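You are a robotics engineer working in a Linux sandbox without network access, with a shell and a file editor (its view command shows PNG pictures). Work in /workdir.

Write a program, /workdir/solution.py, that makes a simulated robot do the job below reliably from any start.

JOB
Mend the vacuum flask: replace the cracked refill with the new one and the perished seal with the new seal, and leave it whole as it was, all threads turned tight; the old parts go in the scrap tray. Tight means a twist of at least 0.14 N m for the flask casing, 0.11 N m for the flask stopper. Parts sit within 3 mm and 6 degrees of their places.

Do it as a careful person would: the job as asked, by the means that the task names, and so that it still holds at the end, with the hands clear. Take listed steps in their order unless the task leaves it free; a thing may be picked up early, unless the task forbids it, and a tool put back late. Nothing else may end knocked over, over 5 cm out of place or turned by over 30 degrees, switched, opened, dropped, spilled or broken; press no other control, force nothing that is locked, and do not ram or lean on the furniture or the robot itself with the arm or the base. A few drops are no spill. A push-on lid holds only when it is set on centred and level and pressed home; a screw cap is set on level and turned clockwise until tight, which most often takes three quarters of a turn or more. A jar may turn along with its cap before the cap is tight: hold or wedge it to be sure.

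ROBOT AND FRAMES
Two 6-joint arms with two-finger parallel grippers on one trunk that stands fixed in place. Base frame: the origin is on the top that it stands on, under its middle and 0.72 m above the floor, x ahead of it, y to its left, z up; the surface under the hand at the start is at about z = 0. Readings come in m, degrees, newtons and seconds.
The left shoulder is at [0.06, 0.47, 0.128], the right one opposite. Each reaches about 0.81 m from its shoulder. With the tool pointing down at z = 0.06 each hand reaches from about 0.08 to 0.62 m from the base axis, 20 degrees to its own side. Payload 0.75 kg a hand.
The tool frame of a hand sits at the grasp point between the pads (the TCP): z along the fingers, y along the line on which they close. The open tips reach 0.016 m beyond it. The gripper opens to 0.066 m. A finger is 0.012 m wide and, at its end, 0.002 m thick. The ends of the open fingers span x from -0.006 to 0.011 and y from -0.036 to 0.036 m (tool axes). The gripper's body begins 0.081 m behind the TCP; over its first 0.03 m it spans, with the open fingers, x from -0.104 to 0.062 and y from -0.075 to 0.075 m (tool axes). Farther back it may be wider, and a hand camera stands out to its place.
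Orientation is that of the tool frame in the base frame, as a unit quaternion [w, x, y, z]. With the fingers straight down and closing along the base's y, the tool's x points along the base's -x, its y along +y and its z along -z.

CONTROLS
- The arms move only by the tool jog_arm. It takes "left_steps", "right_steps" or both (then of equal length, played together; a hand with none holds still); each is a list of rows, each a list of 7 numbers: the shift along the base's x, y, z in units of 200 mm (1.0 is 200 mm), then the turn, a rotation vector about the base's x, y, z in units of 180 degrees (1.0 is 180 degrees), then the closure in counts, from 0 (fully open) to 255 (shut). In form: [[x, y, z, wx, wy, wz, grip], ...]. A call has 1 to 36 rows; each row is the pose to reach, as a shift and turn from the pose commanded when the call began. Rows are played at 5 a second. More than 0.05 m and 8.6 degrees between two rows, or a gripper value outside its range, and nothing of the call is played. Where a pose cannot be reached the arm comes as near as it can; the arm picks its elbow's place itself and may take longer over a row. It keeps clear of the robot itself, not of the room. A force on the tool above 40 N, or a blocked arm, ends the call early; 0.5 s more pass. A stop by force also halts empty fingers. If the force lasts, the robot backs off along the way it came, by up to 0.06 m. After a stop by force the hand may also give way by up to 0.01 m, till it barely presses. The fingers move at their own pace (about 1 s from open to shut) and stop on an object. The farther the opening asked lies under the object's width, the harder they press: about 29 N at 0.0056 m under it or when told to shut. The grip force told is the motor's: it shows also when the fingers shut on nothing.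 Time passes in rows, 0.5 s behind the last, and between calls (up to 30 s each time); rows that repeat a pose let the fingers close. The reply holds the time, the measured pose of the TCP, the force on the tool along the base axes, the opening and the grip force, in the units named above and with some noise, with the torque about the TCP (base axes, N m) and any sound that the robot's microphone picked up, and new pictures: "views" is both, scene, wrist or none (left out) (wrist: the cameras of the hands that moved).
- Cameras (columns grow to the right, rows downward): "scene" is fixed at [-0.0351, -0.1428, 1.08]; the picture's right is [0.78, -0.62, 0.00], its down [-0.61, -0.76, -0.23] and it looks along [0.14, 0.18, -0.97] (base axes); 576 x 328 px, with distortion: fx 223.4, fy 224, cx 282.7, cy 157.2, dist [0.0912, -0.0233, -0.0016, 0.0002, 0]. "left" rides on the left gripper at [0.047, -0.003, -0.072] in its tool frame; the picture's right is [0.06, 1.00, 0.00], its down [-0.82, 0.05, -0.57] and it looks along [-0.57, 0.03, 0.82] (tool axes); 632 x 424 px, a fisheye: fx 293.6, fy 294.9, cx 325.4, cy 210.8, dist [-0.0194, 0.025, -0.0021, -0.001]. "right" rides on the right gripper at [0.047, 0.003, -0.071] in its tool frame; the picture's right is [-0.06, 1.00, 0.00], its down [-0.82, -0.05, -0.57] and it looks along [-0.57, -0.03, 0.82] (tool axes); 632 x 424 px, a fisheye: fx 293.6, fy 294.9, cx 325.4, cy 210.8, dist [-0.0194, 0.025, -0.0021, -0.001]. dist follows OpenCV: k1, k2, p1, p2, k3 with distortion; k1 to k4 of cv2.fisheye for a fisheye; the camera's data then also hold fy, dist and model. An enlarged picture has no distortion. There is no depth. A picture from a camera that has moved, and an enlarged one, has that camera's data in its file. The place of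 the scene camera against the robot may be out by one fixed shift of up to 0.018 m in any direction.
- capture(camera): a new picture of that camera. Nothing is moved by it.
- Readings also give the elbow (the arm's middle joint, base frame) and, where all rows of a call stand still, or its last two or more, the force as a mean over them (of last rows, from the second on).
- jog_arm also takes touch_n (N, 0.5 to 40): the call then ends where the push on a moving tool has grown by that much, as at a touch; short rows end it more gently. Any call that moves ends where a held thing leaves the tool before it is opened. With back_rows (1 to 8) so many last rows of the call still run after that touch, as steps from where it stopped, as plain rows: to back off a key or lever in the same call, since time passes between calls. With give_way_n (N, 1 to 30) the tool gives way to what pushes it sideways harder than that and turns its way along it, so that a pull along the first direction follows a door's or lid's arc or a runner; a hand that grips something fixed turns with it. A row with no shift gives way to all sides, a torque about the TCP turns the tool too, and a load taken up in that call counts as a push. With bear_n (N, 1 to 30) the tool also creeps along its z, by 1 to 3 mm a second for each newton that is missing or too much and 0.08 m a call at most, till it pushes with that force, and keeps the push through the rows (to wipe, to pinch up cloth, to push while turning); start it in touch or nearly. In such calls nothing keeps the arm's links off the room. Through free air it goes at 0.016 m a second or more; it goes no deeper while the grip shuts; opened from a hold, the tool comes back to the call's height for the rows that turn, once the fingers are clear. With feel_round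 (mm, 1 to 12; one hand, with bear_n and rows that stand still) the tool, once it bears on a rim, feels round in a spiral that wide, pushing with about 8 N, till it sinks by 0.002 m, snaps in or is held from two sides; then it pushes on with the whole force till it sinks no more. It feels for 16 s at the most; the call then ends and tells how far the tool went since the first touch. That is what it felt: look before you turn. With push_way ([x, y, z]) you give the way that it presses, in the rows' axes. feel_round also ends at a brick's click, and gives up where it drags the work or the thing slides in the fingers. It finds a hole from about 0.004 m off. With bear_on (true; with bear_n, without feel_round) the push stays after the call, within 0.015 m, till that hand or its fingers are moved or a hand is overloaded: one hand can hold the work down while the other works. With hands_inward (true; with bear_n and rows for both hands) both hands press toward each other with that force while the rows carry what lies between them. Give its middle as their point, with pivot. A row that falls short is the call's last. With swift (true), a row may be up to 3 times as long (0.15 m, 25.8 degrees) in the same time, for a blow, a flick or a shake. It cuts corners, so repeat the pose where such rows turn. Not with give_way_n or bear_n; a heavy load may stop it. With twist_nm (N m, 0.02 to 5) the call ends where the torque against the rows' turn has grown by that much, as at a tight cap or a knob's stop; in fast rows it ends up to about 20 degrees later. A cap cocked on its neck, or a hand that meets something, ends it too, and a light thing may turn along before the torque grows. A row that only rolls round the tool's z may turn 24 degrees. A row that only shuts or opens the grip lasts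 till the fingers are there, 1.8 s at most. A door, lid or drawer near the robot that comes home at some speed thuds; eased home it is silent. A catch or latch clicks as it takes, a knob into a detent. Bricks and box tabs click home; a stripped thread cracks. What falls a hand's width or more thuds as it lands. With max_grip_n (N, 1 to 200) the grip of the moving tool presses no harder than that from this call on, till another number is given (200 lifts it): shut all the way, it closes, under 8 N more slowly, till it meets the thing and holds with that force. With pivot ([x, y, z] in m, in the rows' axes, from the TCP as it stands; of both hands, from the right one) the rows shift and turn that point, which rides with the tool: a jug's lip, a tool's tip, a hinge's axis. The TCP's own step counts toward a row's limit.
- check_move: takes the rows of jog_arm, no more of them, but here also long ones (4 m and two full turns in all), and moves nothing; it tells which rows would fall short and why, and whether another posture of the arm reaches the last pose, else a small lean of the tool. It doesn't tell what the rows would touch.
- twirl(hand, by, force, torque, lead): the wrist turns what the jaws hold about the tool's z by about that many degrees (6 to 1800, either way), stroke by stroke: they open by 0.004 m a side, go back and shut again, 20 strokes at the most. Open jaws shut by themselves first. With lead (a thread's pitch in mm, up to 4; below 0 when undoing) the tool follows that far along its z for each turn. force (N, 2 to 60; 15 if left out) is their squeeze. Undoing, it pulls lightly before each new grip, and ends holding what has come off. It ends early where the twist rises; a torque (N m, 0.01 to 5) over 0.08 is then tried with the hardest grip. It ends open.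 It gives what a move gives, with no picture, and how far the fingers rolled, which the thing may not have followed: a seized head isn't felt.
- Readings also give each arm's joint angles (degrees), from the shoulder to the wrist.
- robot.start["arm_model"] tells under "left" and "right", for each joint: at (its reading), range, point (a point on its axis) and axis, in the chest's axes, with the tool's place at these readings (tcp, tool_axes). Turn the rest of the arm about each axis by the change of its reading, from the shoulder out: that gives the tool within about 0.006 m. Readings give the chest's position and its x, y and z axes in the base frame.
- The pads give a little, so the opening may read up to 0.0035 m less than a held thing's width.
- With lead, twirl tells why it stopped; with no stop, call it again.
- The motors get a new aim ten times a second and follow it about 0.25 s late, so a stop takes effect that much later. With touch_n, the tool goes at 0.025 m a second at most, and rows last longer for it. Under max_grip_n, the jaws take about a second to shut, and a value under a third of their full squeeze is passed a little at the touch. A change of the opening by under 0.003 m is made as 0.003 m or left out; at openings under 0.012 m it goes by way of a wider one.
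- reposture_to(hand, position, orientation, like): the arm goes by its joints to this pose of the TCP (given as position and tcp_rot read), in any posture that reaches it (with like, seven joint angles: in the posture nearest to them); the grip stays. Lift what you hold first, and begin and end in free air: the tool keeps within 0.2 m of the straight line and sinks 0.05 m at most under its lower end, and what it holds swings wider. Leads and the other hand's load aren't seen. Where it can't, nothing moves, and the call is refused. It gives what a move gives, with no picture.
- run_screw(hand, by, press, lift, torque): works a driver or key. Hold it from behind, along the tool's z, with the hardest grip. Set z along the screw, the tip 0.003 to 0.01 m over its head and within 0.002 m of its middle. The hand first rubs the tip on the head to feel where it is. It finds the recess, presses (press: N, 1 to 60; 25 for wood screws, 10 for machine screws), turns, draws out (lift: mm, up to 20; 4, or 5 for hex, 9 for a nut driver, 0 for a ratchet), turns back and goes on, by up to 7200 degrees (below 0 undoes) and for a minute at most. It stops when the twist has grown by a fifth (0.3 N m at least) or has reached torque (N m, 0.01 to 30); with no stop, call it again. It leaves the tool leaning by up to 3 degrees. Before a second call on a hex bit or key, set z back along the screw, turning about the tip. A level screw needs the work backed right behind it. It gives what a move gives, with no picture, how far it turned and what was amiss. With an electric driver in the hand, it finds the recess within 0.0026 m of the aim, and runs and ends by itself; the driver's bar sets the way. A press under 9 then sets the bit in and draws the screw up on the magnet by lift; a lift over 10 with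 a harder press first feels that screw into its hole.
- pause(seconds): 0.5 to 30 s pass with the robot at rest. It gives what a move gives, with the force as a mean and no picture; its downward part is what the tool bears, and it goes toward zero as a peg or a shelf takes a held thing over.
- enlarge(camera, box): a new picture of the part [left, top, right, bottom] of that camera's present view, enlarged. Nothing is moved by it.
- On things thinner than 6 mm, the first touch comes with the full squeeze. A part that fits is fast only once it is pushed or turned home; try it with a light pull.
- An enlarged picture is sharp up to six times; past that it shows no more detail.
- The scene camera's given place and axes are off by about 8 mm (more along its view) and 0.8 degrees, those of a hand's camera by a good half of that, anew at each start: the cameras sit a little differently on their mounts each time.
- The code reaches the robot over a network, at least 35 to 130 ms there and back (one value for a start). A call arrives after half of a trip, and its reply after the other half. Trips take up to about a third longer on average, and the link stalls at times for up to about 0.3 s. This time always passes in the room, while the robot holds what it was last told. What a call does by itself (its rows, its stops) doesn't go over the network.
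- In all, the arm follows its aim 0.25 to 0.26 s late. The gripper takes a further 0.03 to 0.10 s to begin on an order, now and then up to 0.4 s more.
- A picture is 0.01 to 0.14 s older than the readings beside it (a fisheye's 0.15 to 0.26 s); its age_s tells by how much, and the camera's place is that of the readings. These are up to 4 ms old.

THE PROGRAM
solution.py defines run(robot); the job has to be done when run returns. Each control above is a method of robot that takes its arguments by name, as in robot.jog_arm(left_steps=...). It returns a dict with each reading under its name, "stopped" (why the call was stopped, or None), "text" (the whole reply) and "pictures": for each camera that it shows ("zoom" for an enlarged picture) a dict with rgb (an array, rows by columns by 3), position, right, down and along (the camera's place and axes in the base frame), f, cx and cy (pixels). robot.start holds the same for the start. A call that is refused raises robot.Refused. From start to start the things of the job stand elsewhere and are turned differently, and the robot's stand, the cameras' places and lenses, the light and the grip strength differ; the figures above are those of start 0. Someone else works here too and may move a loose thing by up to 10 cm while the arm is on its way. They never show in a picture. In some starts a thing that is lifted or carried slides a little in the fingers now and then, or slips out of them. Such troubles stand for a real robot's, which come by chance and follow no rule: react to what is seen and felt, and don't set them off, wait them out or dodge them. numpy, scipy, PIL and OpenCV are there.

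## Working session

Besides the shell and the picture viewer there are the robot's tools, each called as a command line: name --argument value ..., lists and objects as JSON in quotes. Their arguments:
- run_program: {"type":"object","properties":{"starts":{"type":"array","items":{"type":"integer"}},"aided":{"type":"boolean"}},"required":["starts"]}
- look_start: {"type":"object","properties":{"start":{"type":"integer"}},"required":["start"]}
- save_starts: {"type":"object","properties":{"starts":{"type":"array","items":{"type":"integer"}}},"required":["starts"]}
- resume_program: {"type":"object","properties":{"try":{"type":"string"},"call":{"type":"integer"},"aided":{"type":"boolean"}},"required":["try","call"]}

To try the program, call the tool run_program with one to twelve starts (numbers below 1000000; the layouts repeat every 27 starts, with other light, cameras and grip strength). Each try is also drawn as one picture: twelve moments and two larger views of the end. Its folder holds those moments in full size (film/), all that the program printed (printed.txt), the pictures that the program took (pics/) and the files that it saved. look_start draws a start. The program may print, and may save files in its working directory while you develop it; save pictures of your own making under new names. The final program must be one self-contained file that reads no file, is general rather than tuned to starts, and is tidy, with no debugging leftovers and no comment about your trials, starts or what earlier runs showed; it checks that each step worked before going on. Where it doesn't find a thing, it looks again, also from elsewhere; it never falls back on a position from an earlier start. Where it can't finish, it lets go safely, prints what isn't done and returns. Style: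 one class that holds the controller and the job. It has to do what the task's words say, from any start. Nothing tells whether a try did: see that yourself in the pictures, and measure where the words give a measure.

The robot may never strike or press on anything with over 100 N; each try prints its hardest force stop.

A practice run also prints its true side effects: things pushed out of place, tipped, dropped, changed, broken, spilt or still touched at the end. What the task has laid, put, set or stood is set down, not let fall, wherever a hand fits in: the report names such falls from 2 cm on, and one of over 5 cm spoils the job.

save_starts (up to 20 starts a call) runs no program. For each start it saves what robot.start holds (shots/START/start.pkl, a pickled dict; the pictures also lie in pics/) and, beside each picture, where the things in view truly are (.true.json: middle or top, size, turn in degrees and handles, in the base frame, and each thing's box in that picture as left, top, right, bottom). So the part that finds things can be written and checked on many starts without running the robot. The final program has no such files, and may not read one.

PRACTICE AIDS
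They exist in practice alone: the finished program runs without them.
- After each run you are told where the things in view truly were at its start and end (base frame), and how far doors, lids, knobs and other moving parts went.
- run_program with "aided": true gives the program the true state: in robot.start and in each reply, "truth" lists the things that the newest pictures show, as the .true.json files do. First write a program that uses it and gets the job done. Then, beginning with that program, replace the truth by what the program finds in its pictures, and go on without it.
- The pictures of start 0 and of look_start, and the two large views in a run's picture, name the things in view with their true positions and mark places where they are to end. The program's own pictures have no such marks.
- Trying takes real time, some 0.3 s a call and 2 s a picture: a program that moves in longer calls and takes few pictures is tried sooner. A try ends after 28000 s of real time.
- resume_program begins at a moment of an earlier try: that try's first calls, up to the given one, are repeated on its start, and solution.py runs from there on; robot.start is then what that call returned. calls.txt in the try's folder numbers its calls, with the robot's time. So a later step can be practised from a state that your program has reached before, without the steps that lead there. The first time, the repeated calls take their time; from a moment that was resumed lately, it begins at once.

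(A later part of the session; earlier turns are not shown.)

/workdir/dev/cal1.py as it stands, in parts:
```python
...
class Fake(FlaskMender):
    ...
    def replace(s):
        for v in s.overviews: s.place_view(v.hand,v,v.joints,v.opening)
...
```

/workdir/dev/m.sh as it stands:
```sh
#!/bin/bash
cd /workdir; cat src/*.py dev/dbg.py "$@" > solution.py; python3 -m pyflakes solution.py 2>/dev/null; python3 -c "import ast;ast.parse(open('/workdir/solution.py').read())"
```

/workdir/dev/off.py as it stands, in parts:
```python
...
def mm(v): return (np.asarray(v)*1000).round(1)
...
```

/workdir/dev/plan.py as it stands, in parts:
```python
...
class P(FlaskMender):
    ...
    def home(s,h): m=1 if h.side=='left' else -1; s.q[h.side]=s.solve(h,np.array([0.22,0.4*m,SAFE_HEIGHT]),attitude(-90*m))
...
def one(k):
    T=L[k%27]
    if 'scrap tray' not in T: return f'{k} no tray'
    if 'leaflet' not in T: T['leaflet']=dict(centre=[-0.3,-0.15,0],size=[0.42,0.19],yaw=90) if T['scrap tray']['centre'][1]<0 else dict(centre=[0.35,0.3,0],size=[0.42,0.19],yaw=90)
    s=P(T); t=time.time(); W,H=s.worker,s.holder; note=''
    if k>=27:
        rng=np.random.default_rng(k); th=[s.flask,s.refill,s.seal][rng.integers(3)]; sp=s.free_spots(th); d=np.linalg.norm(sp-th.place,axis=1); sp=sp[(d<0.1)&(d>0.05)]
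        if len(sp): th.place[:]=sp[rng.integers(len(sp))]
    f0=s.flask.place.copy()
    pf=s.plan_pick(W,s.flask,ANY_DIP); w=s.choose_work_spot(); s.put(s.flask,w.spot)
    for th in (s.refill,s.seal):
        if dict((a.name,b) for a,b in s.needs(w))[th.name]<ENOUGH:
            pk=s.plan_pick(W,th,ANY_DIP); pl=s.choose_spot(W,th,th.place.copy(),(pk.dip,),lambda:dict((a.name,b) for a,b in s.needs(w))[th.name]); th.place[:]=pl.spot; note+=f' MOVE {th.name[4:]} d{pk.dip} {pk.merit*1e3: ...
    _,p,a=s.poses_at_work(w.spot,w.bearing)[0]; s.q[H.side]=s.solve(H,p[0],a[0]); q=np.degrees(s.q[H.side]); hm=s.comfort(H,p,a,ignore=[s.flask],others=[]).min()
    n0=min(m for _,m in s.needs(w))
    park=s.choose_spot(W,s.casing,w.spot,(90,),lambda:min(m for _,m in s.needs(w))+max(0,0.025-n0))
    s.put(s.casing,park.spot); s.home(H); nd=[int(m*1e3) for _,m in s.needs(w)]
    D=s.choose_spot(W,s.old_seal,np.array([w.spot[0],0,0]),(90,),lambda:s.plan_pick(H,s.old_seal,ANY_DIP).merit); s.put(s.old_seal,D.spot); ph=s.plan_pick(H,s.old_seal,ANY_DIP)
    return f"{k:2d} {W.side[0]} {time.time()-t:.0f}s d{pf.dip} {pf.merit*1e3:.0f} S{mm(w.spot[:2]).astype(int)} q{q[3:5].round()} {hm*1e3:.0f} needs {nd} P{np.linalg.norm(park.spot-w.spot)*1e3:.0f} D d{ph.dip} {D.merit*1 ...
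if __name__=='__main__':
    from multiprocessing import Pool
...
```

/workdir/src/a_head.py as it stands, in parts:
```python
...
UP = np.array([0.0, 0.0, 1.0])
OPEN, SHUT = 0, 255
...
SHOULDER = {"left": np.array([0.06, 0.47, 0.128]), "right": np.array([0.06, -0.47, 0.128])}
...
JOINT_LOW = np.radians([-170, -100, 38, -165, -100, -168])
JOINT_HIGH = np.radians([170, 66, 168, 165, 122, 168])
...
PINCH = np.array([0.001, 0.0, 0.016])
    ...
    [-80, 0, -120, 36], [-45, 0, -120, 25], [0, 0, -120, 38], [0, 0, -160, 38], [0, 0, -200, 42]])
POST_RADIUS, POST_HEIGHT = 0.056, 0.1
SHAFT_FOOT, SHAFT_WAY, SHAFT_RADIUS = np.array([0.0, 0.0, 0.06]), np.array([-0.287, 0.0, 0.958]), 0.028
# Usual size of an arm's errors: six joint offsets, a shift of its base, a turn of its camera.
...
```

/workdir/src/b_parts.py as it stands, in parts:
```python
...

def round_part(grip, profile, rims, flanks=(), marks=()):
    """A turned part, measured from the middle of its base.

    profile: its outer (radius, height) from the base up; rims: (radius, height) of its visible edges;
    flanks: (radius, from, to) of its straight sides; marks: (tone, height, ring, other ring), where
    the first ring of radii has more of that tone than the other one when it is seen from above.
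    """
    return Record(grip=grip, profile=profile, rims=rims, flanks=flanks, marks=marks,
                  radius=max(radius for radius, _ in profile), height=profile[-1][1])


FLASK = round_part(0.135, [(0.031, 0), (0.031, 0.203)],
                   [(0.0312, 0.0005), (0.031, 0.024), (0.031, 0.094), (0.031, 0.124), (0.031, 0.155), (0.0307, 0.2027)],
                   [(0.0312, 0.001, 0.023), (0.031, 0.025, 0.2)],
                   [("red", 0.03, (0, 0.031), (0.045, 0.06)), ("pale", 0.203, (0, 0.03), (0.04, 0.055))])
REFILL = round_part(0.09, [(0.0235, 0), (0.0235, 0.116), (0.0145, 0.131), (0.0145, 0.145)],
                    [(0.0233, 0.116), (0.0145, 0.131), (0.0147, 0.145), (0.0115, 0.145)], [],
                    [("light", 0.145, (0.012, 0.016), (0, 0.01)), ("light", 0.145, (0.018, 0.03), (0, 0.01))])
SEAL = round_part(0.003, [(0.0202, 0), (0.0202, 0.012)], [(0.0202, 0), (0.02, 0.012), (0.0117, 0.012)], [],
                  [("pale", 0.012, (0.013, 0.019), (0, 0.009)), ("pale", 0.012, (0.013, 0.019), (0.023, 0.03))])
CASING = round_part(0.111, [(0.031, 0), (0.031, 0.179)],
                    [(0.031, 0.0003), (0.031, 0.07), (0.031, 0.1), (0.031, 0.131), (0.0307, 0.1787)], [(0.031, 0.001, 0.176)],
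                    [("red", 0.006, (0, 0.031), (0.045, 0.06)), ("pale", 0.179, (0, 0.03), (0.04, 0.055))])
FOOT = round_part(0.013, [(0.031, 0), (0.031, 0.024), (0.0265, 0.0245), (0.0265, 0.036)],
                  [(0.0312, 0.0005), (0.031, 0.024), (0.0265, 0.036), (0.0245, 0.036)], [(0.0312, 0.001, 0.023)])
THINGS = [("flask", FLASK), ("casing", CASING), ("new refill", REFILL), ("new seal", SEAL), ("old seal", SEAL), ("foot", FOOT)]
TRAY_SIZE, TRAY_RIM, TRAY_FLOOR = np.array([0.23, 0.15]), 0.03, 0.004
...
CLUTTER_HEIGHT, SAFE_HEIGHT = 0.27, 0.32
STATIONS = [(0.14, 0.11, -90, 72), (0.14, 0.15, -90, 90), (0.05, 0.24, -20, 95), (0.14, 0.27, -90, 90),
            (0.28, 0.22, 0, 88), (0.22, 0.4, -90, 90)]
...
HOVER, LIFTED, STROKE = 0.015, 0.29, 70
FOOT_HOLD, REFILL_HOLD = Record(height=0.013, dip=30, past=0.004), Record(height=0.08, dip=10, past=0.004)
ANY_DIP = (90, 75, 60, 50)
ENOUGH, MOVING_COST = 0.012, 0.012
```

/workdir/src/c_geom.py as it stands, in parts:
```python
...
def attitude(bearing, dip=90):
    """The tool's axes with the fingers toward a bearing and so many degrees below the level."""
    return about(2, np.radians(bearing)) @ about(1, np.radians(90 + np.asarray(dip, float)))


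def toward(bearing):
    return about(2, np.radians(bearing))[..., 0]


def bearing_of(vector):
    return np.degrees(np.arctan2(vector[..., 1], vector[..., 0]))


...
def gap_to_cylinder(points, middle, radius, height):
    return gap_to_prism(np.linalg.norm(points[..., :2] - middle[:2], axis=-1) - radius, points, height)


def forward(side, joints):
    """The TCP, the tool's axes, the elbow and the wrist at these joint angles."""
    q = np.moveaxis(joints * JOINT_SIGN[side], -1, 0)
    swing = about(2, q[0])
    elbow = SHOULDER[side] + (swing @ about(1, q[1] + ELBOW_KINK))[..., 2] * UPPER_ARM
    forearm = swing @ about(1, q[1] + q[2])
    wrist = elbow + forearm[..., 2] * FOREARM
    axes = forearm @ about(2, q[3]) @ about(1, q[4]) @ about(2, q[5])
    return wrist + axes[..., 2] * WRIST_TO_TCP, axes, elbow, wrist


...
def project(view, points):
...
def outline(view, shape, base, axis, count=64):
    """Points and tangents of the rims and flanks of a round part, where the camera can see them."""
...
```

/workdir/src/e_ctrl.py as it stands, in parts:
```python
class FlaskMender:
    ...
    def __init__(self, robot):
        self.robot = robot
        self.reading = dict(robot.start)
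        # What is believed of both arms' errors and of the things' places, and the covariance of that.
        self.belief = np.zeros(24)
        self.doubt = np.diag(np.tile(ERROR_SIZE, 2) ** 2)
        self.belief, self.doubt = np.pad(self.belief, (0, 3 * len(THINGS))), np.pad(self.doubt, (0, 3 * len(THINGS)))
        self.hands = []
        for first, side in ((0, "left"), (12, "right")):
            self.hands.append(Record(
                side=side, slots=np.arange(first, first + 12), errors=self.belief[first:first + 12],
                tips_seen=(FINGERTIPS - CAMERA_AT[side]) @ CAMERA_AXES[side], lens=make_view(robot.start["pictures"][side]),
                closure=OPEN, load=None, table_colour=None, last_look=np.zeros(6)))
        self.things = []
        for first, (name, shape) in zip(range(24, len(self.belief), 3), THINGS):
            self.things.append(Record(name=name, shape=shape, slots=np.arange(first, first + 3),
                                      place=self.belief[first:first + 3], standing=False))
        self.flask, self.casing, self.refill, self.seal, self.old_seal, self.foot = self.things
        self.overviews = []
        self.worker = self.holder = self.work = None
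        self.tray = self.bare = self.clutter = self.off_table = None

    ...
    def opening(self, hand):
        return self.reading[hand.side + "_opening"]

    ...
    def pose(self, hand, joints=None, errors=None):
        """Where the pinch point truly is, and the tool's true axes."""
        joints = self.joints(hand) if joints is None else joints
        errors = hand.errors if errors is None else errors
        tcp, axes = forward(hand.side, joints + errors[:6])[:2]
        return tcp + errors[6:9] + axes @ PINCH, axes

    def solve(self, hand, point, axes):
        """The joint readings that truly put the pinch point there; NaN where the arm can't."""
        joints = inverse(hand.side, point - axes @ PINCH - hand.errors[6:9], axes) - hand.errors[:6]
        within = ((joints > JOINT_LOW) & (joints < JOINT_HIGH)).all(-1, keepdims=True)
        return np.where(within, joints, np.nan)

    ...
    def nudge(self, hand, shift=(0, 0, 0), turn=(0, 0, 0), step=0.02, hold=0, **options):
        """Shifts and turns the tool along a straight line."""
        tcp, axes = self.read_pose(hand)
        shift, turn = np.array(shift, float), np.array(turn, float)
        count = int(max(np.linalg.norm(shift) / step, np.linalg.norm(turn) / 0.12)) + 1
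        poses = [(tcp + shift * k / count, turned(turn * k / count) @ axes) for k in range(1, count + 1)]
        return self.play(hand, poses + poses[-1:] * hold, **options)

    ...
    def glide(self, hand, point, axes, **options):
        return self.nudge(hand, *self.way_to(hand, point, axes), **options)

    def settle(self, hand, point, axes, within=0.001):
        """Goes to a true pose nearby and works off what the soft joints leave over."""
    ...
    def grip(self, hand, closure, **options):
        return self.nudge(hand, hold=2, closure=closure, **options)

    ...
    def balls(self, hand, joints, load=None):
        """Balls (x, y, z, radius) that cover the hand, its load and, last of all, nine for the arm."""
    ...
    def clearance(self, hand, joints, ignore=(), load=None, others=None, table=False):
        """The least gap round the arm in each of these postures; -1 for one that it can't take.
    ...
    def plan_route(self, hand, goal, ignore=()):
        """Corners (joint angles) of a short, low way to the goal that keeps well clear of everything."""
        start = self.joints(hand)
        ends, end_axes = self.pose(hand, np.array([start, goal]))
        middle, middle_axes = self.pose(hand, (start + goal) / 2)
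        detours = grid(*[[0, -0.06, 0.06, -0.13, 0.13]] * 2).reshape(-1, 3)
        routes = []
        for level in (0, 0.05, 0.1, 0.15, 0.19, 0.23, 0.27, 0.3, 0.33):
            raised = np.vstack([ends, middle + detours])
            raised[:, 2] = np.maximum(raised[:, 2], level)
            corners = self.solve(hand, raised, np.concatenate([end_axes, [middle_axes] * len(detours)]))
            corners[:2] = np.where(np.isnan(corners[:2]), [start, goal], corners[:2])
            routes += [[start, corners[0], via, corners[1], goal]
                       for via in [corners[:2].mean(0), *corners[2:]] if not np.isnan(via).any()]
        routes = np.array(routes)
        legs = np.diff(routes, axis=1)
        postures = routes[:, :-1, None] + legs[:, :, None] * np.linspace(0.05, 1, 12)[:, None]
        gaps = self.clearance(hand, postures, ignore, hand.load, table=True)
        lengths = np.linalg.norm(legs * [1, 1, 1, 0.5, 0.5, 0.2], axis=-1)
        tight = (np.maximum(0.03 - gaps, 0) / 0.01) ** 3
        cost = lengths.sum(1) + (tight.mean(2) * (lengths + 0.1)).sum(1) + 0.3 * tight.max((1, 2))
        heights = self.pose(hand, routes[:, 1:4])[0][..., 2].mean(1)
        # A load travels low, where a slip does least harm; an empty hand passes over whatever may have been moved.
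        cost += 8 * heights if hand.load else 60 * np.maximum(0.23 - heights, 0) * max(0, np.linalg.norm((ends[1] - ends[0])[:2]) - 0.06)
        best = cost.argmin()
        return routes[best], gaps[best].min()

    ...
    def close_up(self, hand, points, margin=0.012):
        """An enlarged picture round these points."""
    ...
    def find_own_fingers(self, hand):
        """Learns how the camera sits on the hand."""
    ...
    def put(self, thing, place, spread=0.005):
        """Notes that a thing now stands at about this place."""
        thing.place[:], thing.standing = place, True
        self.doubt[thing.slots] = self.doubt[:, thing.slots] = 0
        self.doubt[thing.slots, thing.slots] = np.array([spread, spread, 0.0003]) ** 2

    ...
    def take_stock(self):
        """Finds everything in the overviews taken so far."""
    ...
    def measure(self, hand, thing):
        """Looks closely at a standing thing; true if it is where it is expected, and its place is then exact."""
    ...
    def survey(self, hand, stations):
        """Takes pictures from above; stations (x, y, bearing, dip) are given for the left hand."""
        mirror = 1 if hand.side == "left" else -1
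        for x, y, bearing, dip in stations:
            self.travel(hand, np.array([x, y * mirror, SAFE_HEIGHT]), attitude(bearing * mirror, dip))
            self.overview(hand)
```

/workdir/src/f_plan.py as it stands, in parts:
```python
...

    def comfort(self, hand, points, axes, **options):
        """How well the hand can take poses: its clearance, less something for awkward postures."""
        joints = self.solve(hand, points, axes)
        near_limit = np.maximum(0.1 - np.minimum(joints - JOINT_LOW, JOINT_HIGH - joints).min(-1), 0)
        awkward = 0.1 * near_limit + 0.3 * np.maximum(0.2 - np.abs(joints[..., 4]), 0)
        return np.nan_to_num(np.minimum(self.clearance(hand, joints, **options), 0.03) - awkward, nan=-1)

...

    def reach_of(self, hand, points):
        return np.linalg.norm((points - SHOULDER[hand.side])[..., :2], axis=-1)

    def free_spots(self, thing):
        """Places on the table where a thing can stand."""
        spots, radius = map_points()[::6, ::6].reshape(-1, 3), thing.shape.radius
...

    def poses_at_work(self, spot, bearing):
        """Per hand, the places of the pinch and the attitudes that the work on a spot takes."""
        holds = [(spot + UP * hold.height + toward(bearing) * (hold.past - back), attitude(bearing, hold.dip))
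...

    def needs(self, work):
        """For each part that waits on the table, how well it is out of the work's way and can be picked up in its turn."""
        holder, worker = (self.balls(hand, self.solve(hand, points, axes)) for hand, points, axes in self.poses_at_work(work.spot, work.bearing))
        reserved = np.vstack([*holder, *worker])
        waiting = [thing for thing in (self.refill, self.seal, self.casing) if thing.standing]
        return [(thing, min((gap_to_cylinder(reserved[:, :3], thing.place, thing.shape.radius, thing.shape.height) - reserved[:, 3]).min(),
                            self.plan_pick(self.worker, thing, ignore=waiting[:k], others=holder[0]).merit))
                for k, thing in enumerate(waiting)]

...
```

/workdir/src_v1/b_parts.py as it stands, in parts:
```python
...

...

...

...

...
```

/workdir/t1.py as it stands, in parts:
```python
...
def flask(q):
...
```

```bash
cd /workdir && python3 - <<'E'
f=open('src/f_plan.py').read()
a=f.index('    def comfort'); b=f.index('    def reach_of')
f=f[:a]+'''    def risk(self, hand, points, axes, **options):
        """The risk of poses: that of their least clearance, and more for awkward postures."""
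        joints = self.solve(hand, points, axes)
        near_limit = np.maximum(1 - np.minimum(joints - JOINT_LOW, JOINT_HIGH - joints).min(-1) / 0.1, 0)
        straight_wrist = np.maximum(1 - np.abs(joints[..., 4]) / 0.26, 0)
        risk = risk_of(self.clearance(hand, joints, **options)) + near_limit ** 2 + 10 * straight_wrist ** 2
        return np.nan_to_num(risk, nan=1e6)

    def plan_pick(self, hand, thing, dips=(90,), ignore=(), others=None):
        """The attitude in which the hand best looks at a thing from above and takes it, with its risk."""
        offsets, slopes = np.array([(offset, dip) for dip in dips for offset in
                                    (range(-180, 180, 10) if dip == 90 else range(-30, 31, 10))]).T
        bearings = bearing_of(thing.place - SHOULDER[hand.side]) + offsets
        axes, above = attitude(bearings, slopes), thing.shape.height + HOVER
        places = np.stack([thing.place + height * UP - back * toward(bearings)
                           for height, back in ((thing.shape.grip, 0), (above, 0), (above, thing.shape.stand_back))])
        risks = self.risk(hand, places, axes, ignore=[thing, *ignore], others=others).max(0)
        best = np.argmin(risks + 4e-4 * np.abs(offsets) + 0.01 * (90 - slopes))
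        return Record(axes=axes[best], bearing=bearings[best], dip=slopes[best], risk=risks[best] + 0.01 * (max(dips) - slopes[best]))

'''+f[b:]
a=f.index('    def needs')
f=f[:a]+'''    def waiting_risks(self, work):
        """By name, for the parts that wait on the table: the risk that they are in the way or hard to take in their turn."""
        holder, worker = (self.balls(hand, self.solve(hand, points, axes))
                          for hand, points, axes in self.poses_at_work(work.spot, work.bearing))
        reserved = np.vstack([*holder, *worker])
        waiting = [thing for thing in (self.refill, self.seal, self.casing) if thing.standing]
        return {thing.name: self.plan_pick(self.worker, thing, ignore=waiting[:k], others=holder[0]).risk + risk_of(
                    (gap_to_cylinder(reserved[:, :3], thing.place, thing.shape.radius, thing.shape.height) - reserved[:, 3]).min())
                for k, thing in enumerate(waiting)}

    def choose_work_spot(self):
        """Where the flask is best worked on, and from which bearing the holder comes."""
        start = self.flask.place.copy()
        spots = self.free_spots(self.flask)
        spots = np.vstack([start, spots[(self.reach_of(self.worker, spots) < 0.45) & (self.reach_of(self.holder, spots) < 0.76)]])
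        offsets = np.arange(-37.5, 38, 7.5)
        bearings = bearing_of(spots - SHOULDER[self.holder.side])[:, None] + offsets
        poses = self.poses_at_work(spots[:, None], bearings)
        cleared, as_it_is = (sum(self.risk(*pose, ignore=ignore, others=[]).max(0) for pose in poses)
                             for ignore in (self.things, [self.flask]))
        carrying = np.r_[0, 0.4 * MOVING_RISK + 0.3 * np.linalg.norm(spots[1:] - start, axis=1)]
        cleared += carrying[:, None] + 0.004 * np.abs(offsets)
        least = np.minimum(as_it_is + carrying[:, None] + 0.004 * np.abs(offsets), cleared + MOVING_RISK)
        best = Record(risk=np.inf)
        for k in np.argsort(least.min(1))[:250]:
            if least[k].min() >= best.risk:
                break
            work = Record(spot=spots[k], bearing=bearings[k, least[k].argmin()], risk=cleared[k, least[k].argmin()])
            self.flask.place[:] = work.spot
            risks = self.waiting_risks(work)
            work.risk += sum(min(risks[thing.name], self.moving_risk(thing)) for thing in (self.refill, self.seal))
            best = min(best, work, key=lambda choice: choice.risk)
        self.flask.place[:] = start
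        return best

    def moving_risk(self, thing):
        return MOVING_RISK + self.plan_pick(self.worker, thing, ANY_DIP, others=[]).risk

    def choose_spot(self, hand, thing, near, dip, rate, good=0.0):
        """The nearest free spot for a thing whose risk, for the hand and by the given rating, is about good."""
        spots, before = self.free_spots(thing), (thing.place.copy(), thing.standing)
        spots = spots[self.reach_of(hand, spots) < (0.55 if dip == 90 else 0.7)]
        best, thing.standing = Record(risk=np.inf), True
        for spot in spots[np.argsort(np.linalg.norm(spots - near, axis=1))][:600]:
            thing.place[:] = spot
            plan = self.plan_pick(hand, thing, [dip])
            if plan.risk < best.risk - 0.03:
                plan.risk, plan.spot = plan.risk + rate(), spot
                best = plan if plan.risk < best.risk - 0.03 else best
            if best.risk < good + 0.06:
                break
        thing.place[:], thing.standing = before
        return best
'''
open('src/f_plan.py','w').write(f)
p=open('src/b_parts.py').read()
p=p.replace("ENOUGH, MOVING_COST = 0.012, 0.012","MOVING_RISK = 0.7")
p=p.replace("height=profile[-1][1])","height=profile[-1][1],\n                  stand_back=0.03 if profile[-1][0] > 0.03 else 0.0)")
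open('src/b_parts.py','w').write(p)
g=open('src/c_geom.py').read()
g=g.replace("def forward(",'''def risk_of(gap):
    """How unwelcome a clearance is: nothing from 3 cm on, 1 at 1 cm."""
    return (np.maximum(0.03 - gap, 0) / 0.02) ** 3


def forward(''',1)
open('src/c_geom.py','w').write(g)
c=open('src/e_ctrl.py').read()
c=c.replace("tight = (np.maximum(0.03 - gaps, 0) / 0.01) ** 3","tight = 8 * risk_of(gaps)")
open('src/e_ctrl.py','w').write(c)
h=open('src/a_head.py').read().replace("POST_RADIUS, POST_HEIGHT = 0.056, 0.1","POST_RADIUS, POST_HEIGHT = 0.055, 0.08").replace("0.958]), 0.028","0.958]), 0.03")
open('src/a_head.py','w').write(h)
d=open('dev/plan.py').read()
a=d.index('    pf=s.plan_pick'); b=d.index("if __name__")
d=d[:a]+'''    pf=s.plan_pick(W,s.flask,ANY_DIP); w=s.choose_work_spot(); s.put(s.flask,w.spot)
    for th in (s.refill,s.seal):
        if s.waiting_risks(w)[th.name]>s.moving_risk(th):
            pk=s.plan_pick(W,th,ANY_DIP); pl=s.choose_spot(W,th,th.place.copy(),pk.dip,lambda:sum(s.waiting_risks(w).values())); th.place[:]=pl.spot; note+=f' MOVE {th.name[4:]} d{pk.dip} {pk.risk:.1f}/{pl.risk:.1f}'
    _,p,a=s.poses_at_work(w.spot,w.bearing)[0]; s.q[H.side]=s.solve(H,p[0],a[0]); q=np.degrees(s.q[H.side]); hm=s.risk(H,p,a,ignore=[s.flask],others=[]).max()
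    rate=lambda:sum(s.waiting_risks(w).values())
    park=s.choose_spot(W,s.casing,w.spot,90,rate,rate())
    s.put(s.casing,park.spot); s.home(H); nd=np.array(list(s.waiting_risks(w).values())).round(1)
    D=s.choose_spot(W,s.old_seal,np.array([w.spot[0],0,0]),90,lambda:s.plan_pick(H,s.old_seal,ANY_DIP).risk); s.put(s.old_seal,D.spot); ph=s.plan_pick(H,s.old_seal,ANY_DIP)
    return f"{k:2d} {W.side[0]} {time.time()-t:.0f}s d{pf.dip} {pf.risk:.1f} S{mm(w.spot[:2]).astype(int)} q{q[3:5].round()} {hm:.1f} wait {nd} P{np.linalg.norm(park.spot-w.spot)*1e3:.0f} D d{ph.dip} {D.risk:.1f}{note}"
'''+d[b:]
open('dev/plan.py','w').write(d)
E
cd dev && OMP_NUM_THREADS=1 python3 plan.py 0 27 2>&1 | tail -30
```

```text
 0 r 1s d90 0.0 S[205 -95] q[ -0. -20.] 0.0 wait [0. 0. 0.] P114 D d90 0.0
 1 r 2s d90 0.0 S[ 250 -245] q[-61.  20.] 0.0 wait [0. 0. 0.] P114 D d90 0.0
 2 l 3s d90 0.0 S[190  70] q[  0. -24.] 0.0 wait [0.1 0.  0. ] P227 D d90 0.0
 4 r 2s d90 0.0 S[ 235 -185] q[ 80. -18.] 0.0 wait [0. 0. 0.] P114 D d90 0.0
 5 r 4s d90 0.0 S[295 -95] q[ 55. -22.] 0.0 wait [0. 0. 0.] P117 D d90 0.0 MOVE seal d75 0.2/0.0
 8 l 1s d90 0.0 S[220 115] q[ -0. -17.] 0.0 wait [0. 0. 0.] P120 D d90 0.1
 9 r 4s d90 0.0 S[ 145 -110] q[-49. -25.] 0.1 wait [0. 0. 0.] P120 D d90 0.1
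10 r 1s d90 0.0 S[265 -80] q[ -0. -20.] 0.0 wait [0. 0. 0.] P114 D d90 0.0
12 r 5s d90 0.0 S[190 -95] q[  0. -21.] 0.0 wait [0. 0. 0.] P120 D d90 0.0 MOVE seal d90 1.5/0.0
13 r 4s d90 0.0 S[ 145 -275] q[-42.  13.] 1.8 wait [0.  0.1 0. ] P120 D d90 0.1
14 l 2s d75 0.1 S[-170  190] q[-88.  17.] 0.0 wait [0. 0. 0.] P120 D d90 0.0
15 r 2s d90 0.0 S[190 -65] q[  0. -24.] 0.0 wait [0. 0. 0.] P114 D d90 0.0
16 r 5s d90 0.0 S[ 205 -110] q[ -0. -18.] 0.0 wait [0. 0. 0.] P114 D d90 0.0 MOVE seal d60 0.3/0.0
18 l 2s d90 0.0 S[190 100] q[  0. -20.] 0.0 wait [0. 0. 0.] P121 D d90 0.0
19 r 4s d90 0.0 S[ 235 -185] q[-80. -18.] 0.0 wait [0.  0.1 0. ] P120 D d90 0.0 MOVE refill d90 0.0/0.1
22 l 3s d90 0.0 S[-50 250] q[64. 37.] 0.2 wait [0. 0. 0.] P117 D d90 0.0
23 l 2s d90 0.0 S[197 159] q[ 40. -14.] 0.0 wait [0.1 0.  0. ] P121 D d90 0.0
24 l 2s d90 0.0 S[175 160] q[-39. -15.] 0.0 wait [0. 0. 0.] P120 D d90 0.0 MOVE refill d90 0.0/0.0
25 r 2s d75 0.1 S[190 -50] q[ -0. -26.] 0.0 wait [0. 0. 0.] P114 D d90 0.0
```

```bash
cd /workdir && cat > src/g_skills.py <<'E'

    # ---- Handling ----

    def go_straight(self, hand, point, axes, step=0.02, within=0.001, **options):
        """A straight way in short stretches, each of which corrects the last one's drift."""
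        start = self.pose(hand)[0]
        count = int(np.linalg.norm(point - start) / step) + 1
        for k in range(1, count + 1):
            reply = self.glide(hand, start + (point - start) * k / count, axes, step=step / 3, **options)
            if reply["stopped"]:
                return reply["stopped"]
        if within:
            self.settle(hand, point, axes, within)

    def hold(self, hand, name, shape, base):
        """Notes that the hand now carries an upright part whose base is there."""
        point, axes = self.pose(hand)
        heights = np.linspace(min(shape.radius, shape.height / 2), max(shape.height - shape.radius, shape.height / 2), 5)
        middles = (base + np.outer(heights, UP) - point) @ axes + PINCH
        hand.load = Record(name=name, base=(base - point) @ axes, axis=axes[2].copy(),
                           balls=np.column_stack([middles, [shape.radius] * 5]))

    def pinch_for(self, hand, base, axes):
        """Where the pinch has to be for the load's base to be at a place."""
        return base - axes @ hand.load.base

    def close_on(self, hand, width, force):
        """Shuts the fingers; true if something of that width is between them."""
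        self.grip(hand, SHUT, max_grip_n=force)
        return abs(self.opening(hand) - width + 0.0015) < 0.004

    def look_and_reach(self, hand, thing, dips):
        """Brings the open hand over a standing thing and down round it; the plan if that worked."""
        plan = self.plan_pick(hand, thing, dips)
        above = UP * (thing.shape.height + HOVER)
        self.travel(hand, thing.place + above + 0.015 * UP - thing.shape.stand_back * toward(plan.bearing), plan.axes)
        if not self.measure(hand, thing):
            return None
        self.settle(hand, thing.place + above, plan.axes, 0.0015)
        if not self.measure(hand, thing):
            return None
        self.settle(hand, thing.place + above, plan.axes)
        self.go_straight(hand, thing.place + UP * thing.shape.grip, plan.axes)
        return plan

    def pick(self, hand, thing, dips=(90,)):
        """Takes a standing thing from above and lifts it a little."""
        plan = self.look_and_reach(hand, thing, dips)
        if not plan:
            raise RuntimeError("not there")
        if not self.close_on(hand, 2 * thing.shape.radius, thing.shape.squeeze):
            raise RuntimeError("no grip")
        self.hold(hand, thing.name, thing.shape, thing.place)
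        thing.standing = False
        self.nudge(hand, UP * 0.022, step=0.008)
        return plan

    def lower(self, hand, point, axes, beyond=0.004, touch=5):
        """Lowers the pinch to a height and a little beyond, or till the load touches."""
        self.settle(hand, point + 0.008 * UP, axes, 0.002)
        return self.glide(hand, point - beyond * UP, axes, step=0.003, touch_n=touch)["stopped"]

    def let_go(self, hand, rise):
        self.grip(hand, OPEN)
        hand.load = None
        point, axes = self.pose(hand)
        self.go_straight(hand, point + UP * rise, axes, step=0.03, within=None)

    def set_down(self, hand, thing, plan):
        """Carries the load to the planned spot and stands it there."""
        point = self.pinch_for(hand, plan.spot, plan.axes)
        self.travel(hand, point + UP * 0.02, plan.axes)
        self.lower(hand, point, plan.axes)
        point, axes = self.pose(hand)
        self.put(thing, (point + axes @ hand.load.base) * [1, 1, 0] + UP * plan.spot[2], 0.003)
        self.let_go(hand, thing.shape.height - thing.shape.grip + 0.025)

    def take_from_side(self, thing, hold, width, force):
        """The holder looks at the thing on the work spot, comes in level and grips it."""
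        hand, way = self.holder, toward(self.work.bearing)
        axes = attitude(self.work.bearing, hold.dip)
        self.travel(hand, thing.place + UP * (hold.height + 0.035) - 0.075 * way, axes)
        if not self.measure(hand, thing):
            raise RuntimeError("not there")
        self.settle(hand, thing.place + UP * (hold.height + 0.006) - 0.045 * way, axes, 0.0015)
        if not self.measure(hand, thing):
            raise RuntimeError("not there")
        self.go_straight(hand, thing.place + UP * hold.height + hold.past * way, axes)
        if not self.close_on(hand, width, force):
            raise RuntimeError("no grip")

    def back_out(self):
        """The holder opens and leaves the way it came."""
        self.grip(self.holder, OPEN)
        point, axes = self.pose(self.holder)
        self.go_straight(self.holder, point - 0.065 * toward(self.work.bearing) + 0.025 * UP, axes, step=0.03, within=None)

    def stroke(self, thing, way, **options):
        """One turn of the worker's wrist with the casing gripped, and back open; way 1 undoes. True if it was stopped."""
        hand, middle = self.worker, self.work.bearing + 180
        self.settle(hand, thing.place + UP * thing.shape.grip, attitude(middle - way * STROKE / 2), 0.0012)
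        self.grip(hand, SHUT, max_grip_n=200)
        stopped = self.nudge(hand, turn=UP * np.radians(way * STROKE), **options)["stopped"]
        self.grip(hand, OPEN)
        return stopped

    def park(self, hand):
        mirror = 1 if hand.side == "left" else -1
        self.travel(hand, np.array([0.22, 0.4 * mirror, SAFE_HEIGHT]), attitude(-90 * mirror))

    # ---- The job ----

    def look_around(self):
        for hand in self.hands:
            point, axes = self.pose(hand)
            if point[2] < SAFE_HEIGHT - 0.03:
                self.glide(hand, np.r_[point[:2], SAFE_HEIGHT - 0.02], axes)
            self.find_own_fingers(hand)
            self.park(hand)
        for hand in self.hands:
            self.survey(hand, STATIONS)
        self.take_stock()
        self.holder, self.worker = sorted(self.hands, key=lambda hand: self.reach_of(hand, self.tray.place))

    def make_room(self):
        """Stands the flask where both hands can work on it, and the spare parts out of their way."""
        hand, self.work = self.worker, self.choose_work_spot()
        if np.linalg.norm(self.work.spot - self.flask.place) > 0.005:
            dip = self.pick(hand, self.flask, ANY_DIP).dip
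            self.flask.place[:] = self.work.spot
            self.set_down(hand, self.flask, Record(**vars(self.plan_pick(hand, self.flask, [dip])), spot=self.work.spot))
        for thing in (self.refill, self.seal):
            if self.waiting_risks(self.work)[thing.name] > self.moving_risk(thing):
                dip = self.pick(hand, thing, ANY_DIP).dip
                self.set_down(hand, thing, self.choose_spot(hand, thing, thing.place.copy(), dip,
                                                            lambda: sum(self.waiting_risks(self.work).values())))
        self.park(hand)

    def grip_flask(self):
        self.take_from_side(self.flask, FOOT_HOLD, 0.062, 200)
        hand, axes = self.worker, attitude(self.work.bearing + 180)
        above = UP * (FLASK.height + HOVER)
        self.travel(hand, self.flask.place + above + 0.015 * UP + 0.03 * toward(self.work.bearing), axes)
        self.measure(hand, self.flask)
        self.settle(hand, self.flask.place + above, axes, 0.0015)
        self.measure(hand, self.flask)
        self.settle(hand, self.flask.place + above, axes)
        self.go_straight(hand, self.flask.place + UP * FLASK.grip, axes)

    def unscrew(self):
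        for _ in range(12):
            self.stroke(self.flask, 1)

    def park_casing(self):
        hand, axes = self.worker, attitude(self.work.bearing + 180)
        self.settle(hand, self.flask.place + UP * FLASK.grip, axes)
        self.close_on(hand, 0.062, 200)
        self.hold(hand, "casing", CASING, self.flask.place + UP * 0.03)
        self.go_straight(hand, self.flask.place + UP * LIFTED, axes, within=None)
        self.flask.standing = False
        self.put(self.foot, self.flask.place, 0.001)
        self.put(self.stack, self.flask.place, 0.001)
        rate = lambda: sum(self.waiting_risks(self.work).values())
        self.set_down(hand, self.casing, self.choose_spot(hand, self.casing, self.work.spot, 90, rate, rate()))
E
python3 - <<'E'
p=open('/workdir/src/b_parts.py').read()
p=p.replace("def round_part(grip, profile","def round_part(grip, squeeze, profile").replace("Record(grip=grip, ","Record(grip=grip, squeeze=squeeze, ")
p=p.replace("round_part(0.135, ","round_part(0.135, 200, ").replace("round_part(0.111, ","round_part(0.111, 200, ").replace("round_part(0.09, ","round_part(0.09, 20, ").replace("round_part(0.003, ","round_part(0.003, 3, ").replace("round_part(0.013, ","round_part(0.013, 200, ")
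p=p.replace('("foot", FOOT)]','("foot", FOOT), ("old refill", STACK)]').replace("THINGS = [","""STACK = round_part(0.149, 200, [(0.031, 0), (0.031, 0.024), (0.0265, 0.0245), (0.0265, 0.036), (0.0235, 0.0365), (0.0235, 0.128),
                                (0.0145, 0.143), (0.0145, 0.149), (0.0202, 0.1495), (0.0202, 0.161)],
                   [(0.0312, 0.0005), (0.031, 0.024), (0.0235, 0.036), (0.0233, 0.128), (0.0202, 0.149), (0.02, 0.161), (0.0117, 0.161)],
                   [(0.0312, 0.001, 0.023), (0.0235, 0.04, 0.126)])
THINGS = [""")
open('/workdir/src/b_parts.py','w').write(p)
c=open('/workdir/src/e_ctrl.py').read().replace("self.old_seal, self.foot =","self.old_seal, self.foot, self.stack =")
open('/workdir/src/e_ctrl.py','w').write(c)
E
cat > dev/dbg.py <<'E'

import pickle, os, time, traceback
np.set_printoptions(precision=4, suppress=True, linewidth=200)
OUT=open('out.txt','w')
def say(*a): print(*a,file=OUT,flush=True)
def mm(v): return (np.asarray(v)*1000).round(1)
TN={'flask':'flask foot','casing':'flask casing','new refill':'new refill','new seal':'new seal','old seal':'perished seal','foot':'flask foot','old refill':'cracked refill'}
class Dbg(FlaskMender):
    def __init__(s,robot):
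        s.n=0; s.k=0; s.truth={}; s.log=[]; s.fits=[]; s.quiet=False
        super().__init__(robot); s.note(robot.start)
    def note(s,r):
        for t in r.get('truth') or []:
            if 'centre' in t: s.truth[t['name']]=t
    def call(s,control,**kw):
        s.n+=1
        try: r=super().call(control,**kw)
        except s.robot.Refused as e: say(f'   !! [{s.n}] REFUSED',control,str(e)[:300]); raise
        s.note(r); s.log.append((s.n,control,kw,{k:v for k,v in r.items() if k not in('pictures','text','truth')}))
        odd=[x[:170] for x in r['text'].split('\n') if not x.startswith(('left_','right_','chest','time_s','left joints','right joints','truth')) and 'times; it has' not in x and x.strip() and x!='taken']
        if odd: say(f'   !! [{s.n}]',control,odd)
        return r
    def show(s,h,tag=''):
        L=s.reading; p,R=s.pose(h); n=h.side
        say(f"[{s.n}] {tag} {n[0]} p={mm(p)} z={np.degrees(R[:2,2]).round(1)} F={L[n+'_ft_force']} T={L[n+'_wrist_torque']} o={L[n+'_opening']} gf={L[n+'_grip_force']}")
    def tr(s,*names):
        for n,t in s.truth.items():
            if any(a in n for a in names) and 'carton' not in n: say('   T',n,t['centre'],'yaw',t['yaw'],'tilt',t['tilt'],t['foot_top_z'])
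    def snap(s,h,tag=None):
        s.call('pause',seconds=0.5); r=s.call('capture',camera=h if isinstance(h,str) else h.side); rgb=list(r['pictures'].values())[0]['rgb']
        cv2.imwrite(f'snap{s.n:03d}{tag or ""}.jpg',cv2.cvtColor(rgb,cv2.COLOR_RGB2BGR))
    def keep(s,h,points,margin,tag):
        v=s.close_up(h,np.array(points),margin); cv2.imwrite(f'snap{s.n:03d}{tag}.jpg',cv2.cvtColor(v.rgb,cv2.COLOR_RGB2BGR)); s.fits.append(dict(name=tag,n=s.n,view=plain(v),truth=dict(s.truth))); return v
    def plan_route(s,hand,goal,ignore=()):
        c,g=super().plan_route(hand,goal,ignore)
        if g<0.008: say(f'   [{s.n}] route {hand.side} gap {g*1000:.0f} to',mm(s.pose(hand,goal)[0]))
        return c,g
    def travel(s,hand,point,axes,*a,**k):
        r=super().travel(hand,point,axes,*a,**k); d=np.degrees(s.joints(hand)-s.solve(hand,point,axes))
        if np.abs(d).max()>6: say(f'   [{s.n}] travel ended off',d.round(0),'at',np.degrees(s.joints(hand)).round(0))
        return r
    def debug_peak(s,*a): pass
    def debug_surprise(s,x):
        if x>12 and not s.quiet: say(f'      surprise {x:.0f}')
    def debug_fit(s,view,thing,found,shape=None):
        s.quiet=view.fisheye is not None
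        if s.quiet: return
        s.k+=1; im=cv2.cvtColor(view.rgb,cv2.COLOR_RGB2BGR).copy(); shape=shape or thing.shape
        for p in project(view,outline(view,shape,found.base,found.axis)[0]): cv2.circle(im,(int(p[0]*8),int(p[1]*8)),9,(0,255,0),-1,cv2.LINE_AA,3)
        cv2.imwrite(f'fit{s.n:03d}.jpg',im); h=shape.height
        say(f'   [{s.n}] fit {view.hand.side[0]} {thing.name} {found.share:.2f} off',mm(found.base+found.axis*h-thing.place-UP*h),'tilt',np.degrees(found.axis[:2]).round(1))
        s.fits.append(dict(name=thing.name,n=s.n,view=plain(view),base=found.base,axis=found.axis,place=thing.place.copy(),truth=dict(s.truth)))
    def save(s,name):
        d={k:v for k,v in vars(s).items() if k not in('robot','log','fits','reading')}
        pickle.dump(d,open(f'state_{name}.pkl','wb')); say(f'== saved {name} at call {s.n} t={s.reading["time_s"]}')
    def load(s,path):
        fresh={t.name:t.shape for t in s.things}; vars(s).update(pickle.load(open(path,'rb')))
        for h in s.hands: h.errors=s.belief[h.slots[0]:h.slots[-1]+1]
        for t in s.things: t.place=s.belief[t.slots[0]:t.slots[-1]+1]; t.shape=fresh[t.name]
    def steps(s,*names):
        for n in names: getattr(s,n)(); s.save(n)
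    def dump(s): pickle.dump(dict(log=s.log,fits=s.fits),open('log.pkl','wb'))
def plain(v): return {k:(x.side if k=='hand' else x) for k,x in vars(v).items()}
def run(robot):
    s=Dbg(robot)
    try: main(s)
    except Exception: say(traceback.format_exc())
    s.dump()
E
cat > dev/x2.py <<'E'
def main(s):
    s.steps('look_around','make_room'); say(s.work); s.tr('flask foot')
    s.steps('grip_flask','unscrew'); s.tr('flask')
    s.steps('park_casing'); s.tr('flask')
E
dev/m.sh dev/x2.py
```

```text
(no output)
```

run_program --starts '[27]' --aided true

```text
start 27: the program ran to its end; ended at 309 s after 216 calls; force stops 1, the hardest at 40 N; side effects: vac foot is still touched; picture: runs/022_start27/film.png
truly, at the start (base frame, m): flask foot middle [0.109, -0.063, 0.018], turned -128.0 degrees; new refill middle [0.13, -0.18, 0.073], turned 154.0 degrees; new seal middle [-0.007, -0.247, 0.006], turned 104.0 degrees; flask casing middle [0.109, -0.063, 0.103], turned -128.0 degrees; flask cup middle [0.109, -0.063, 0.179], turned -128.0 degrees; scrap tray top [0.128, 0.215, 0.004], turned -118.0 degrees; leaflet middle [0.479, 0.143, 0.133], turned -79.0 degrees; scrap tray middle [0.128, 0.215, 0.015], turned -118.0 degrees; mug middle [0.55, -0.37, 0.048], turned 110.0 degrees
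truly, at the end (base frame, m): flask foot middle [0.278, -0.111, 0.046], turned -173.0 degrees; new refill middle [0.13, -0.18, 0.073], turned 154.0 degrees; new seal middle [-0.007, -0.247, 0.006], turned 104.0 degrees; flask casing middle [0.292, -0.199, 0.039], turned 6.0 degrees; flask cup middle [0.304, -0.274, 0.033], turned 6.0 degrees; scrap tray top [0.128, 0.215, 0.004], turned -118.0 degrees; leaflet middle [0.479, 0.143, 0.133], turned -79.0 degrees; scrap tray middle [0.128, 0.215, 0.015], turned -118.0 degrees; mug middle [0.55, -0.37, 0.048], turned 110.0 degrees
```

```bash
cd /workdir && cut -c1-220 runs/022_start27/out.txt | head -70
```

```text
== saved look_around at call 40 t=57.8
   [43] fit r flask 0.88 off [1.1 1.3 0.1] tilt [-0.3  0. ]
   [47] fit r flask 0.84 off [ 0.3 -0.2 -0.3] tilt [0.  0.1]
== saved make_room at call 76 t=118.5
namespace(spot=array([ 0.235, -0.11 ,  0.   ]), bearing=np.float64(-73.21016962881527), risk=np.float64(0.32140007949009874))
   T flask foot [0.238, -0.112, 0.018] yaw -147.0 tilt 0 [0.0, 0.036]
   !! [77] jog_arm ["left hand out of reach, approached as far as the arm can: row 16 (row 16: the arm can't take that pose from this posture; short by 0.023 m and 0.0 degrees)"]
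   [77] travel ended off [ -0. -15. -10.  -9.  26.   9.] at [ 72.   4. 112.  -6.   2.   9.]
   [79] fit l flask 0.89 off [ 1.6 -5.3  0.6] tilt [-0.4 -0.9]
   [83] fit l flask 0.84 off [-3.5  1.   0.3] tilt [0.  0.2]
   [93] fit r flask 0.86 off [-1.7  1.7  0.9] tilt [ 0.2 -0. ]
   [96] fit r flask 0.85 off [ 0.  -0.2 -0.2] tilt [-0.   0.2]
== saved grip_flask at call 107 t=152.8
== saved unscrew at call 193 t=279.0
   T flask foot [0.236, -0.114, 0.018] yaw -147.0 tilt 1 [0.0, 0.037]
   T flask casing [0.237, -0.115, 0.108] yaw 84.0 tilt 1 [0.029, 0.188]
   T flask cup [0.238, -0.116, 0.184] yaw 84.0 tilt 1 [0.16, 0.209]
   !! [202] jog_arm ['stops so far: 1, the hardest at 40 N', 'stopped in row 4 (right hand): the force on the tool passed its limit at 40 N (the readings are from after the stop); the commanded pose is now the measured o
   [202] route right gap -58 to [ 265.  -215.3  124.6]
   !! [203] jog_arm ['stops so far: 2, the hardest at 40 N', 'stopped in row 14 (right hand): the arm was blocked; the commanded pose is now the measured one']
   [203] travel ended off [-12.  10. -21.   3.  15. -42.] at [ 38.   6.  91.   7.  88. -58.]
   !! [204] jog_arm ['stops so far: 2, the hardest at 40 N']
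   !! [205] jog_arm ['stops so far: 2, the hardest at 40 N']
   !! [206] jog_arm ['stops so far: 3, the hardest at 40 N', 'stopped in row 1 (right hand): the arm was blocked; the commanded pose is now the measured one']
   !! [207] jog_arm ['stops so far: 3, the hardest at 40 N']
   !! [208] jog_arm ['stops so far: 3, the hardest at 40 N']
   !! [209] jog_arm ['stops so far: 3, the hardest at 40 N']
   !! [210] jog_arm ['stops so far: 3, the hardest at 40 N']
   !! [211] jog_arm ['stops so far: 3, the hardest at 40 N', "stopped in row 5 (right hand): the force on the tool changed by as much as was asked; the commanded pose now lies on the row's line, as far along as the tool 
   !! [212] jog_arm ['stops so far: 3, the hardest at 40 N']
   !! [213] jog_arm ['stops so far: 3, the hardest at 40 N']
   !! [214] jog_arm ['stops so far: 3, the hardest at 40 N']
   !! [215] jog_arm ['stops so far: 3, the hardest at 40 N']
   !! [216] jog_arm ['stops so far: 3, the hardest at 40 N']
== saved park_casing at call 216 t=308.9
   T flask foot [0.278, -0.111, 0.046] yaw -173.0 tilt 95 [0.006, 0.087]
   T flask casing [0.292, -0.199, 0.039] yaw 6.0 tilt 95 [-0.01, 0.087]
   T flask cup [0.304, -0.274, 0.033] yaw 6.0 tilt 95 [-0.011, 0.077]
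```

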